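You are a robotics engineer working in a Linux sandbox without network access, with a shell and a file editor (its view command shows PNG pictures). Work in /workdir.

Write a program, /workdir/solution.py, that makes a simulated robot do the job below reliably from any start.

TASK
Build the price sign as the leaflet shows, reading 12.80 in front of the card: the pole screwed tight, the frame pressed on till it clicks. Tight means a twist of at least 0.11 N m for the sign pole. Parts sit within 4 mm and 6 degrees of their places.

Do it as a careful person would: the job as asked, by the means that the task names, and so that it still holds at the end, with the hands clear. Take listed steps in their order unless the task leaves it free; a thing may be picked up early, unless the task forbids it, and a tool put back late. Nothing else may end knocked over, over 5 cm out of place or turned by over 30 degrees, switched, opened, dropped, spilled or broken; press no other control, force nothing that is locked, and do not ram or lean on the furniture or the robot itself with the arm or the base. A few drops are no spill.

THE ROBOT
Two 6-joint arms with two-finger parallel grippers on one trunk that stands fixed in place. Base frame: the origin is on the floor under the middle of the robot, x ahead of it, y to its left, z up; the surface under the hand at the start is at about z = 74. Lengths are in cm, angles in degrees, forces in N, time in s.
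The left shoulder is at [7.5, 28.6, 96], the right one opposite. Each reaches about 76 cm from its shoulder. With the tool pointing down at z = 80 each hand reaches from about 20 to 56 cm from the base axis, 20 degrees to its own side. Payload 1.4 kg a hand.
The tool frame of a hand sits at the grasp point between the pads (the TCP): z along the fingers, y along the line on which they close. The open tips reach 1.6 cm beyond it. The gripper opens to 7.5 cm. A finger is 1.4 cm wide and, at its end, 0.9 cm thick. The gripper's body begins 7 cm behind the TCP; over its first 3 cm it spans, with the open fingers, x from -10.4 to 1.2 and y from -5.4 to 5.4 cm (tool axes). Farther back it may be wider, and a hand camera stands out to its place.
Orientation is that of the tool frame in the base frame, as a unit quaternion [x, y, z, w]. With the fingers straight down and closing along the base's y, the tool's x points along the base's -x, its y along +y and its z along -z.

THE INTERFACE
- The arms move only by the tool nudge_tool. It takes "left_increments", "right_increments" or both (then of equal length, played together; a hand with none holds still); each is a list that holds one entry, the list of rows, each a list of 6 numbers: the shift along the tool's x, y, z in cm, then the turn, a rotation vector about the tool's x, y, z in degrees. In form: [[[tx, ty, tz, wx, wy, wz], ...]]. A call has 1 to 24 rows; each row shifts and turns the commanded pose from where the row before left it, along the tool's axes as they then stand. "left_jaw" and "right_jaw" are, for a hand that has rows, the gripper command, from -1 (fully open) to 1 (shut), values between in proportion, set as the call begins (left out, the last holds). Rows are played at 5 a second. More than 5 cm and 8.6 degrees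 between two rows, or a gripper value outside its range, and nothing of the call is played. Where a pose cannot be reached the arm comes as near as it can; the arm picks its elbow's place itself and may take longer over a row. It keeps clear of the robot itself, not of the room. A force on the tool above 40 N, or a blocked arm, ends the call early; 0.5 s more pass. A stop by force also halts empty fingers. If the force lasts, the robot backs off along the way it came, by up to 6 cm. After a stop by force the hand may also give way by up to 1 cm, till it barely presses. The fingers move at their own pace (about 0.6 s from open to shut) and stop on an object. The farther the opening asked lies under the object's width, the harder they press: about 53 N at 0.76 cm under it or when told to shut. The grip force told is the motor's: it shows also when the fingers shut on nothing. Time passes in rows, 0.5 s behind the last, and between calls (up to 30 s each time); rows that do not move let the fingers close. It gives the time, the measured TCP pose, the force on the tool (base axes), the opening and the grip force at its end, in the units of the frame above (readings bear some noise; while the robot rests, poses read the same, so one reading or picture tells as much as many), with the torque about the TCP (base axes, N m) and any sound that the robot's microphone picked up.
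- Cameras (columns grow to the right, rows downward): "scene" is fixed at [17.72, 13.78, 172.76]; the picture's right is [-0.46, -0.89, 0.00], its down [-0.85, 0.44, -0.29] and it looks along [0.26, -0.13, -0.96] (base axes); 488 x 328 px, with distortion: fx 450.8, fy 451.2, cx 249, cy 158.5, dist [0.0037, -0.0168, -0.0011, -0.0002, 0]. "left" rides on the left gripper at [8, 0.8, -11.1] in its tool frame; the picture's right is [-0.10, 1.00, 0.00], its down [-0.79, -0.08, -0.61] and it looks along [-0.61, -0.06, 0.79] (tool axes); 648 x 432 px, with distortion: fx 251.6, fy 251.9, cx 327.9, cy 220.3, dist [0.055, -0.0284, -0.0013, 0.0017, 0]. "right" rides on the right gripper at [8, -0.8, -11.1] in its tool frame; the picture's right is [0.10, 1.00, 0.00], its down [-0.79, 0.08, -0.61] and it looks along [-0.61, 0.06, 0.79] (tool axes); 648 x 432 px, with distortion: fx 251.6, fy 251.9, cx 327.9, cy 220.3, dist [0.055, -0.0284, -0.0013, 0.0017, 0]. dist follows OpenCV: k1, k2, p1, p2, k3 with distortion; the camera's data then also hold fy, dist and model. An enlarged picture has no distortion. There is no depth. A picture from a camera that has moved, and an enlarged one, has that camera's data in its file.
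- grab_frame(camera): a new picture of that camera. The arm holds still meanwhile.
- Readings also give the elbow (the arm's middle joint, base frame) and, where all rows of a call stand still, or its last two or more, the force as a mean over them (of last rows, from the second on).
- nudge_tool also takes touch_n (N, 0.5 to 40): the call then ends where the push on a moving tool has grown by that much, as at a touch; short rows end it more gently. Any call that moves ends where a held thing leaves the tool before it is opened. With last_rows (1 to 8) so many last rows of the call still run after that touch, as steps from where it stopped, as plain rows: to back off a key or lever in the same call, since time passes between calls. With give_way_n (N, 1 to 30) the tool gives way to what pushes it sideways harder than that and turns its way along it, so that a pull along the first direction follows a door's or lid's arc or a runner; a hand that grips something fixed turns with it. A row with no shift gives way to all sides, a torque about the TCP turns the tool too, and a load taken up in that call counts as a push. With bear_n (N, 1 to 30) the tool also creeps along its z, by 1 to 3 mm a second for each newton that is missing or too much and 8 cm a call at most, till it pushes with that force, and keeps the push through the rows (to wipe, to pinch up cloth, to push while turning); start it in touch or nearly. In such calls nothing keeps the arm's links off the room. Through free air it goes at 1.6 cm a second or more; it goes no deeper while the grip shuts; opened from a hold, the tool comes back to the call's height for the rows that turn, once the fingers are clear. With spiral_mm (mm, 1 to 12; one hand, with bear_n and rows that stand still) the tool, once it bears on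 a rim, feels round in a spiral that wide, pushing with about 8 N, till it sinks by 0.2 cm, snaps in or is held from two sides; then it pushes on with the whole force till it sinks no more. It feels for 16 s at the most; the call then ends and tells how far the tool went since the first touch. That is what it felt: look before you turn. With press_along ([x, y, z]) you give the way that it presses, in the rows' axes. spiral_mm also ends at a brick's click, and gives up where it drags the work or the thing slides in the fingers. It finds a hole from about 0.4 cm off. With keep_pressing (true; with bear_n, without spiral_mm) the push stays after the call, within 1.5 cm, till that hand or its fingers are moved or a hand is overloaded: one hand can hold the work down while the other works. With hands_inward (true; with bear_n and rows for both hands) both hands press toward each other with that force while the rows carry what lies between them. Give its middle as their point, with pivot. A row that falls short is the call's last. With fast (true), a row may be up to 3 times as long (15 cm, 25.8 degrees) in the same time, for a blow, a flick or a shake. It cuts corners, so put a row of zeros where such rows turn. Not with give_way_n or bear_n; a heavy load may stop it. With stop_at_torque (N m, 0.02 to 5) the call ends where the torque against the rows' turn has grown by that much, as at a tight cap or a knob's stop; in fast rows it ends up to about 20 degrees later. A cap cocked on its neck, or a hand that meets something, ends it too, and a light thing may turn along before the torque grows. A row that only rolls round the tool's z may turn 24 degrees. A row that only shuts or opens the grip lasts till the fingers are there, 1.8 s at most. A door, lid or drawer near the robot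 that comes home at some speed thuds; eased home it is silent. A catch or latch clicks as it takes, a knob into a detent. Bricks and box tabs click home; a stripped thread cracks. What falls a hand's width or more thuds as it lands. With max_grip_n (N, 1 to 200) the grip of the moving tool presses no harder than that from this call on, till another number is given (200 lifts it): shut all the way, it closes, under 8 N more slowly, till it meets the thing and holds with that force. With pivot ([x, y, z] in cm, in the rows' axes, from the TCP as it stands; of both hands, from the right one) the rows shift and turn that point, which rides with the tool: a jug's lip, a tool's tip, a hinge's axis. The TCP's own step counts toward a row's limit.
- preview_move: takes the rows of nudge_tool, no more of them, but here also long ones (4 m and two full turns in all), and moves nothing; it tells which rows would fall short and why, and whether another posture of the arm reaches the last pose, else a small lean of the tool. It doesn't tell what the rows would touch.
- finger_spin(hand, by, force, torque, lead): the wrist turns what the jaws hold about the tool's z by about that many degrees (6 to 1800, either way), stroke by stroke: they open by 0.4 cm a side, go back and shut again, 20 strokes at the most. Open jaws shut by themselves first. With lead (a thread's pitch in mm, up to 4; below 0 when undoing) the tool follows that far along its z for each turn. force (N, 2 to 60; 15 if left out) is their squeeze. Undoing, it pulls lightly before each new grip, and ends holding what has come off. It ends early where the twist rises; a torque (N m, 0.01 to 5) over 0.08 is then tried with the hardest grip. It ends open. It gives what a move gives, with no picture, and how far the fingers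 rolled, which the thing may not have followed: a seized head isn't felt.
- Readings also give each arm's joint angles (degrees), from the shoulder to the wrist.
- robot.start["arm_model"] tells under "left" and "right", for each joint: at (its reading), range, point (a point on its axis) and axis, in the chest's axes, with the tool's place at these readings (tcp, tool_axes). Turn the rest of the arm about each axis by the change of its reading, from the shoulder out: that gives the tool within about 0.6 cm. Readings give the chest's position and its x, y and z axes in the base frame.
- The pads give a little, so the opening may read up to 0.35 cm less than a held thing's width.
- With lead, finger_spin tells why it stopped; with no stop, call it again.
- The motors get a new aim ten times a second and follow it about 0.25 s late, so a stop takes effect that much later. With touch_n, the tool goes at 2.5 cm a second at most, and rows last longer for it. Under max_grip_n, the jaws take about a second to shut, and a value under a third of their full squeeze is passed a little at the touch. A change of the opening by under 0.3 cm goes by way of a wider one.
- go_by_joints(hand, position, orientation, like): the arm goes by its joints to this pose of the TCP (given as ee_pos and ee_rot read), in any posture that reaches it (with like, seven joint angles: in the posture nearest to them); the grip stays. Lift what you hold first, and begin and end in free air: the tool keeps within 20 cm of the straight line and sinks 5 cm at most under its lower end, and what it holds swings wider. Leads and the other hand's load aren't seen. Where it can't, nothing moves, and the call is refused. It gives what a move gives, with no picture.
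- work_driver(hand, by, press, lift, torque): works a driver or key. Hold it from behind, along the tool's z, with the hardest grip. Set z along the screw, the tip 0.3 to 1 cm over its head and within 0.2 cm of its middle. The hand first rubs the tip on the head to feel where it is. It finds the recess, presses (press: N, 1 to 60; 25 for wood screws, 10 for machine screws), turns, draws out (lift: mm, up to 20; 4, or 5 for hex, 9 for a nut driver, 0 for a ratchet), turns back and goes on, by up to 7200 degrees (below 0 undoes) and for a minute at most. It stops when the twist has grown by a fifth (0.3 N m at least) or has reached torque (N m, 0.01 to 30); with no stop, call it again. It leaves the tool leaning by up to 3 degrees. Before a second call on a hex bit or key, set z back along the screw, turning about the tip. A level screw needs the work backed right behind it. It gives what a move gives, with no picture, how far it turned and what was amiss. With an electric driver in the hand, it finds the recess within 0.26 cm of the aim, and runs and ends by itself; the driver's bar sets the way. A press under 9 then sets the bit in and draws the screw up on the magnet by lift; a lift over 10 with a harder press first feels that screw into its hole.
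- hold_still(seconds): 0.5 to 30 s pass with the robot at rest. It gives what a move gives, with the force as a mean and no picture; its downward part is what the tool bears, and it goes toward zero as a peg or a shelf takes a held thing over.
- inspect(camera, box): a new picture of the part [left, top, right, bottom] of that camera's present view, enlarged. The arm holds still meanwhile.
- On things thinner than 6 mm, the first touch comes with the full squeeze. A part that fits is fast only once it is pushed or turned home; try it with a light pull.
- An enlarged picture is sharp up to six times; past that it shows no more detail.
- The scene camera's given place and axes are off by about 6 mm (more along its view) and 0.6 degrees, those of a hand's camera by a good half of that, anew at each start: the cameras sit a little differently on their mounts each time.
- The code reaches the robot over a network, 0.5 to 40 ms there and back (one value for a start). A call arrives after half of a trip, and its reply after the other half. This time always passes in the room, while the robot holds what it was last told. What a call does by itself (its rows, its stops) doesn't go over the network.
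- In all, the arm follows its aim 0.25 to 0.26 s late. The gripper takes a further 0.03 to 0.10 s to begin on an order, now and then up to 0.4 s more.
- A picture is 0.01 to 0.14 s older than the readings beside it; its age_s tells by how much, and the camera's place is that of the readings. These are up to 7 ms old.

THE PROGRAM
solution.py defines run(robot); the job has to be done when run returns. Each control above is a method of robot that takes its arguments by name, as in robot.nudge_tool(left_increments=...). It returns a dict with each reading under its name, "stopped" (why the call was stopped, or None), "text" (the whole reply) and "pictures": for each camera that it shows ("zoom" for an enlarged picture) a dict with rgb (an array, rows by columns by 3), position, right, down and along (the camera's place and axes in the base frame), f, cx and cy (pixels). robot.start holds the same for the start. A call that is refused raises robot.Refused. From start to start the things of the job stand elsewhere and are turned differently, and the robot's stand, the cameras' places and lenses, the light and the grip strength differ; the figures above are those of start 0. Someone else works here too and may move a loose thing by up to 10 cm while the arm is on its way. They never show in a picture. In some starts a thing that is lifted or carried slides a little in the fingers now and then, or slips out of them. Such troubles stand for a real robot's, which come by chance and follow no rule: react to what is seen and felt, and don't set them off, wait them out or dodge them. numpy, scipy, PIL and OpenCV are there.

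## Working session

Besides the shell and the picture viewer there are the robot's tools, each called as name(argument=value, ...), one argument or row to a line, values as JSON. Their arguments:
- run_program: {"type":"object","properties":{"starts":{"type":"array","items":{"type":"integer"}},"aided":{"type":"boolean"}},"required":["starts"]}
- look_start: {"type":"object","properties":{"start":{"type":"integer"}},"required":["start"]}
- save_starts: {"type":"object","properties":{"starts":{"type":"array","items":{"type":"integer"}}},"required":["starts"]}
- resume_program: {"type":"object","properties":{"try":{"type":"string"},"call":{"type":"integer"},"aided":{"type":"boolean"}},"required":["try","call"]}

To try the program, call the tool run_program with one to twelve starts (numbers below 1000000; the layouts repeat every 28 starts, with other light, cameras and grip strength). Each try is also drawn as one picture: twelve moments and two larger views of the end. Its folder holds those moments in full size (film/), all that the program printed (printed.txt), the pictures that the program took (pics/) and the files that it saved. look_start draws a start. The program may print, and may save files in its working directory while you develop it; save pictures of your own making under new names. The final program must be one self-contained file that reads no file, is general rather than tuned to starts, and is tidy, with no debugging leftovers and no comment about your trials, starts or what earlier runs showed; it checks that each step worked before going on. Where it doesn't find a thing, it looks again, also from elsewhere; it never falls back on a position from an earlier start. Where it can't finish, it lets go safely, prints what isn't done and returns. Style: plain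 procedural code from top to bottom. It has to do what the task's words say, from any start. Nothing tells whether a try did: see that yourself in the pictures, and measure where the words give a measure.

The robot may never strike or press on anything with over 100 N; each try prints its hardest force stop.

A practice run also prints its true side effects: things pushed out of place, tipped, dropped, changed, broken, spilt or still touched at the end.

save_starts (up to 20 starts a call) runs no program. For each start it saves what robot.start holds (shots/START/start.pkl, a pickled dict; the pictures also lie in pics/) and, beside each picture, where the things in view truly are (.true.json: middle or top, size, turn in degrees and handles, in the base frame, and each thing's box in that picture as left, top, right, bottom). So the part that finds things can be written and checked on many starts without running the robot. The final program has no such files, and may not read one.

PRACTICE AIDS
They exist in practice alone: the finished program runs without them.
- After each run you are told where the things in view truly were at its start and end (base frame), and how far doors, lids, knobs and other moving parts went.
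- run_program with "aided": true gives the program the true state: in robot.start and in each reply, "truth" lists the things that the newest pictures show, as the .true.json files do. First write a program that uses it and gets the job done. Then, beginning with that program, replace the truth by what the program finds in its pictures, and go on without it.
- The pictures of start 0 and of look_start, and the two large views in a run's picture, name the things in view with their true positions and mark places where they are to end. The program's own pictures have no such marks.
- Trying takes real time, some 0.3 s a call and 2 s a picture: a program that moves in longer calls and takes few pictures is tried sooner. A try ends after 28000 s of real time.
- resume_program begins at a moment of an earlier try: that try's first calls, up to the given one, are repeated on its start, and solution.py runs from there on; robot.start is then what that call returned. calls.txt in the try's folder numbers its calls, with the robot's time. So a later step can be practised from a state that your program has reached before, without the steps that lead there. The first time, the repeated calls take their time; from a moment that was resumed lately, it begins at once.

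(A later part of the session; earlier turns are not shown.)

```bash
cd /workdir && md5sum solution.py final_c.py && for d in runs/047_* runs/048_* runs/049_*; do [ -f $d/printed.txt ] && echo "$(basename $d): $(tr '\n' '|' < $d/printed.txt)"; done; echo; grep -nEi "start [0-9]|run ?0[0-9]|trial|debug|TODO|truth|pickle|imwrite|\bopen\(" solution.py; grep -n "^import\|^from" solution.py; grep -n "print(" solution.py; python3 -m py_compile solution.py && echo compiles
```

```text
8d9cb495a1dabfc15df750940b723335  solution.py
8d9cb495a1dabfc15df750940b723335  final_c.py
047_start149: The sign is built.|
047_start150: The sign is built.|
047_start151: The sign is built.|
047_start152: The sign is built.|
047_start153: The sign is built.|
047_start154: The sign is built.|
047_start155: The sign is built.|
047_start156: The sign is built.|
047_start157: The sign is built.|
047_start158: The sign is built.|
047_start159: The sign is built.|
047_start160: The sign is built.|
048_start161: The sign is built.|
048_start162: The sign is built.|
048_start163: The sign is built.|
048_start164: The sign is built.|
048_start165: The sign is built.|
048_start166: The sign is built.|
048_start167: The sign is built.|
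048_start168: The sign is built.|
048_start169: The sign is built.|
048_start170: The sign is built.|
048_start171: The sign is built.|
048_start172: The sign is built.|
049_start173: The sign is built.|
049_start174: The sign is built.|
049_start175: The sign is built.|
049_start176: The sign is built.|

949:        trial = copy_of(w)
950:        set_down(trial, name, T)
951:        share = family_match(trial, name, observe(trial, view, with_parts(trial, name), 0))
952:        bodies = bodies_in(trial, view, [name] + HAND_PARTS)
958:            best = (worth, trial)
995:        trial = copy_of(doubting)
996:        again = observe(trial, view, things(trial))
998:            w.update(trial)
1001:            trial = copy_of(before)
1002:            if discover(trial, view, name, guesses(w, view, name, middle_of(w, name), 12), 0.68):
1003:                w.update(trial)
1123:                trial, seen = copy_of(w), inv(where(w, view["camera"])) @ T @ spin(z=yaw)
1124:                insist(trial, "foot", view["camera"], seen, (1, 1, 2, 90, 90, 4))
1125:                matches = observe(trial, view, things(trial))
1128:                    best = (share, trial)
1204:            trial = copy_of(w)
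1205:            add_node(trial, name, parent, T, (0.15, 0.1, 0.3, 2, 2, 2), w["nodes"][name]["shape"])
1206:            share = observe(trial, take_view(w, hand, outline(trial, name)), things(trial)).get(name, 0)
1209:                w.update(trial)
1310:        trial = copy_of(w)
1311:        trial["nodes"][name]["pose"] = shift(*depth * down) @ spin(y=angle) @ w["nodes"][name]["pose"]
1312:        loosen(trial, name, (0.3, 0, 0.3, 0, 3, 0), np.eye(4))
1314:            observe(trial, view, [name], 0)
1315:        shares, amounts = np.hstack([fit(view, bodies_in(trial, view, [name]), 0.01 * np.eye(6))[2:] for view in views])
1317:        between_pads = apply(inv(where(trial, hand)), outline(trial, name))[:, 2].min() < 1.7
1319:            best = (worth, shares @ amounts / max(amounts.sum(), 1), trial)
1446:        trial, frame = copy_of(w), stand(*(spot + (BOSS_TOP + POLE_SHOULDER) * EZ), -90)
1447:        add_node(trial, "frame", None, shift(y=-0.5) @ frame, FIXED, frame_shape())
1449:            yield choose_for_sheet(trial, k, shift(*apply(spin(z=bearing(w, "right", spot)), 1.2 * EX)) @ frame)[0]
1450:            del trial["nodes"][w["tiles"][k]]
1586:        trial, place = copy_of(w), where(w, "board") @ spin(z=yaw) @ shift(0, aside * np.sign(down), BOARD[2] + 1.5)
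1587:        set_down(trial, "frame", place @ spin(x=-down) @ shift(z=-3))
1588:        way_up = [raised(where(trial, "frame"), height) for height in (0, 3, 6)]
1589:        ends.append((way_up, handicap + min(choose_for_frame(trial, hand)[0], 15)))
6:from itertools import product
8:import cv2
9:import numpy as np
10:from scipy.ndimage import gaussian_filter, gaussian_filter1d
11:from scipy.spatial import ConvexHull
12:from scipy.spatial.transform import Rotation
1237:    print(f"Lost hold or sight of the {name.split()[0]}.")
1759:        print("Interrupted:", trouble)
1776:    print("Not done: " + ", ".join(step[0] for step in steps) if steps else "The sign is built.")
compiles
```

View /workdir/runs/049_start174/film.png

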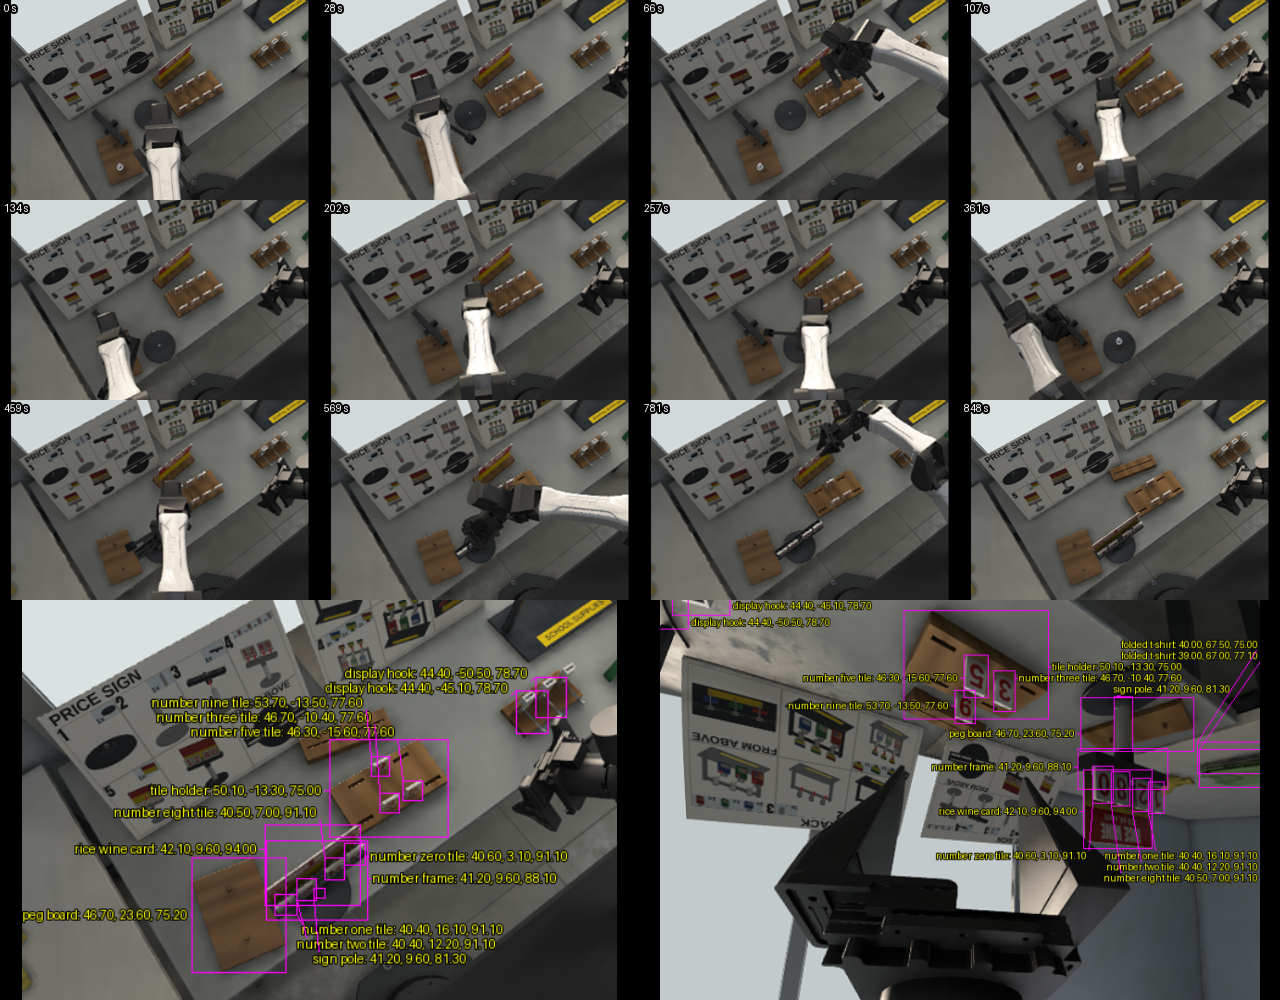

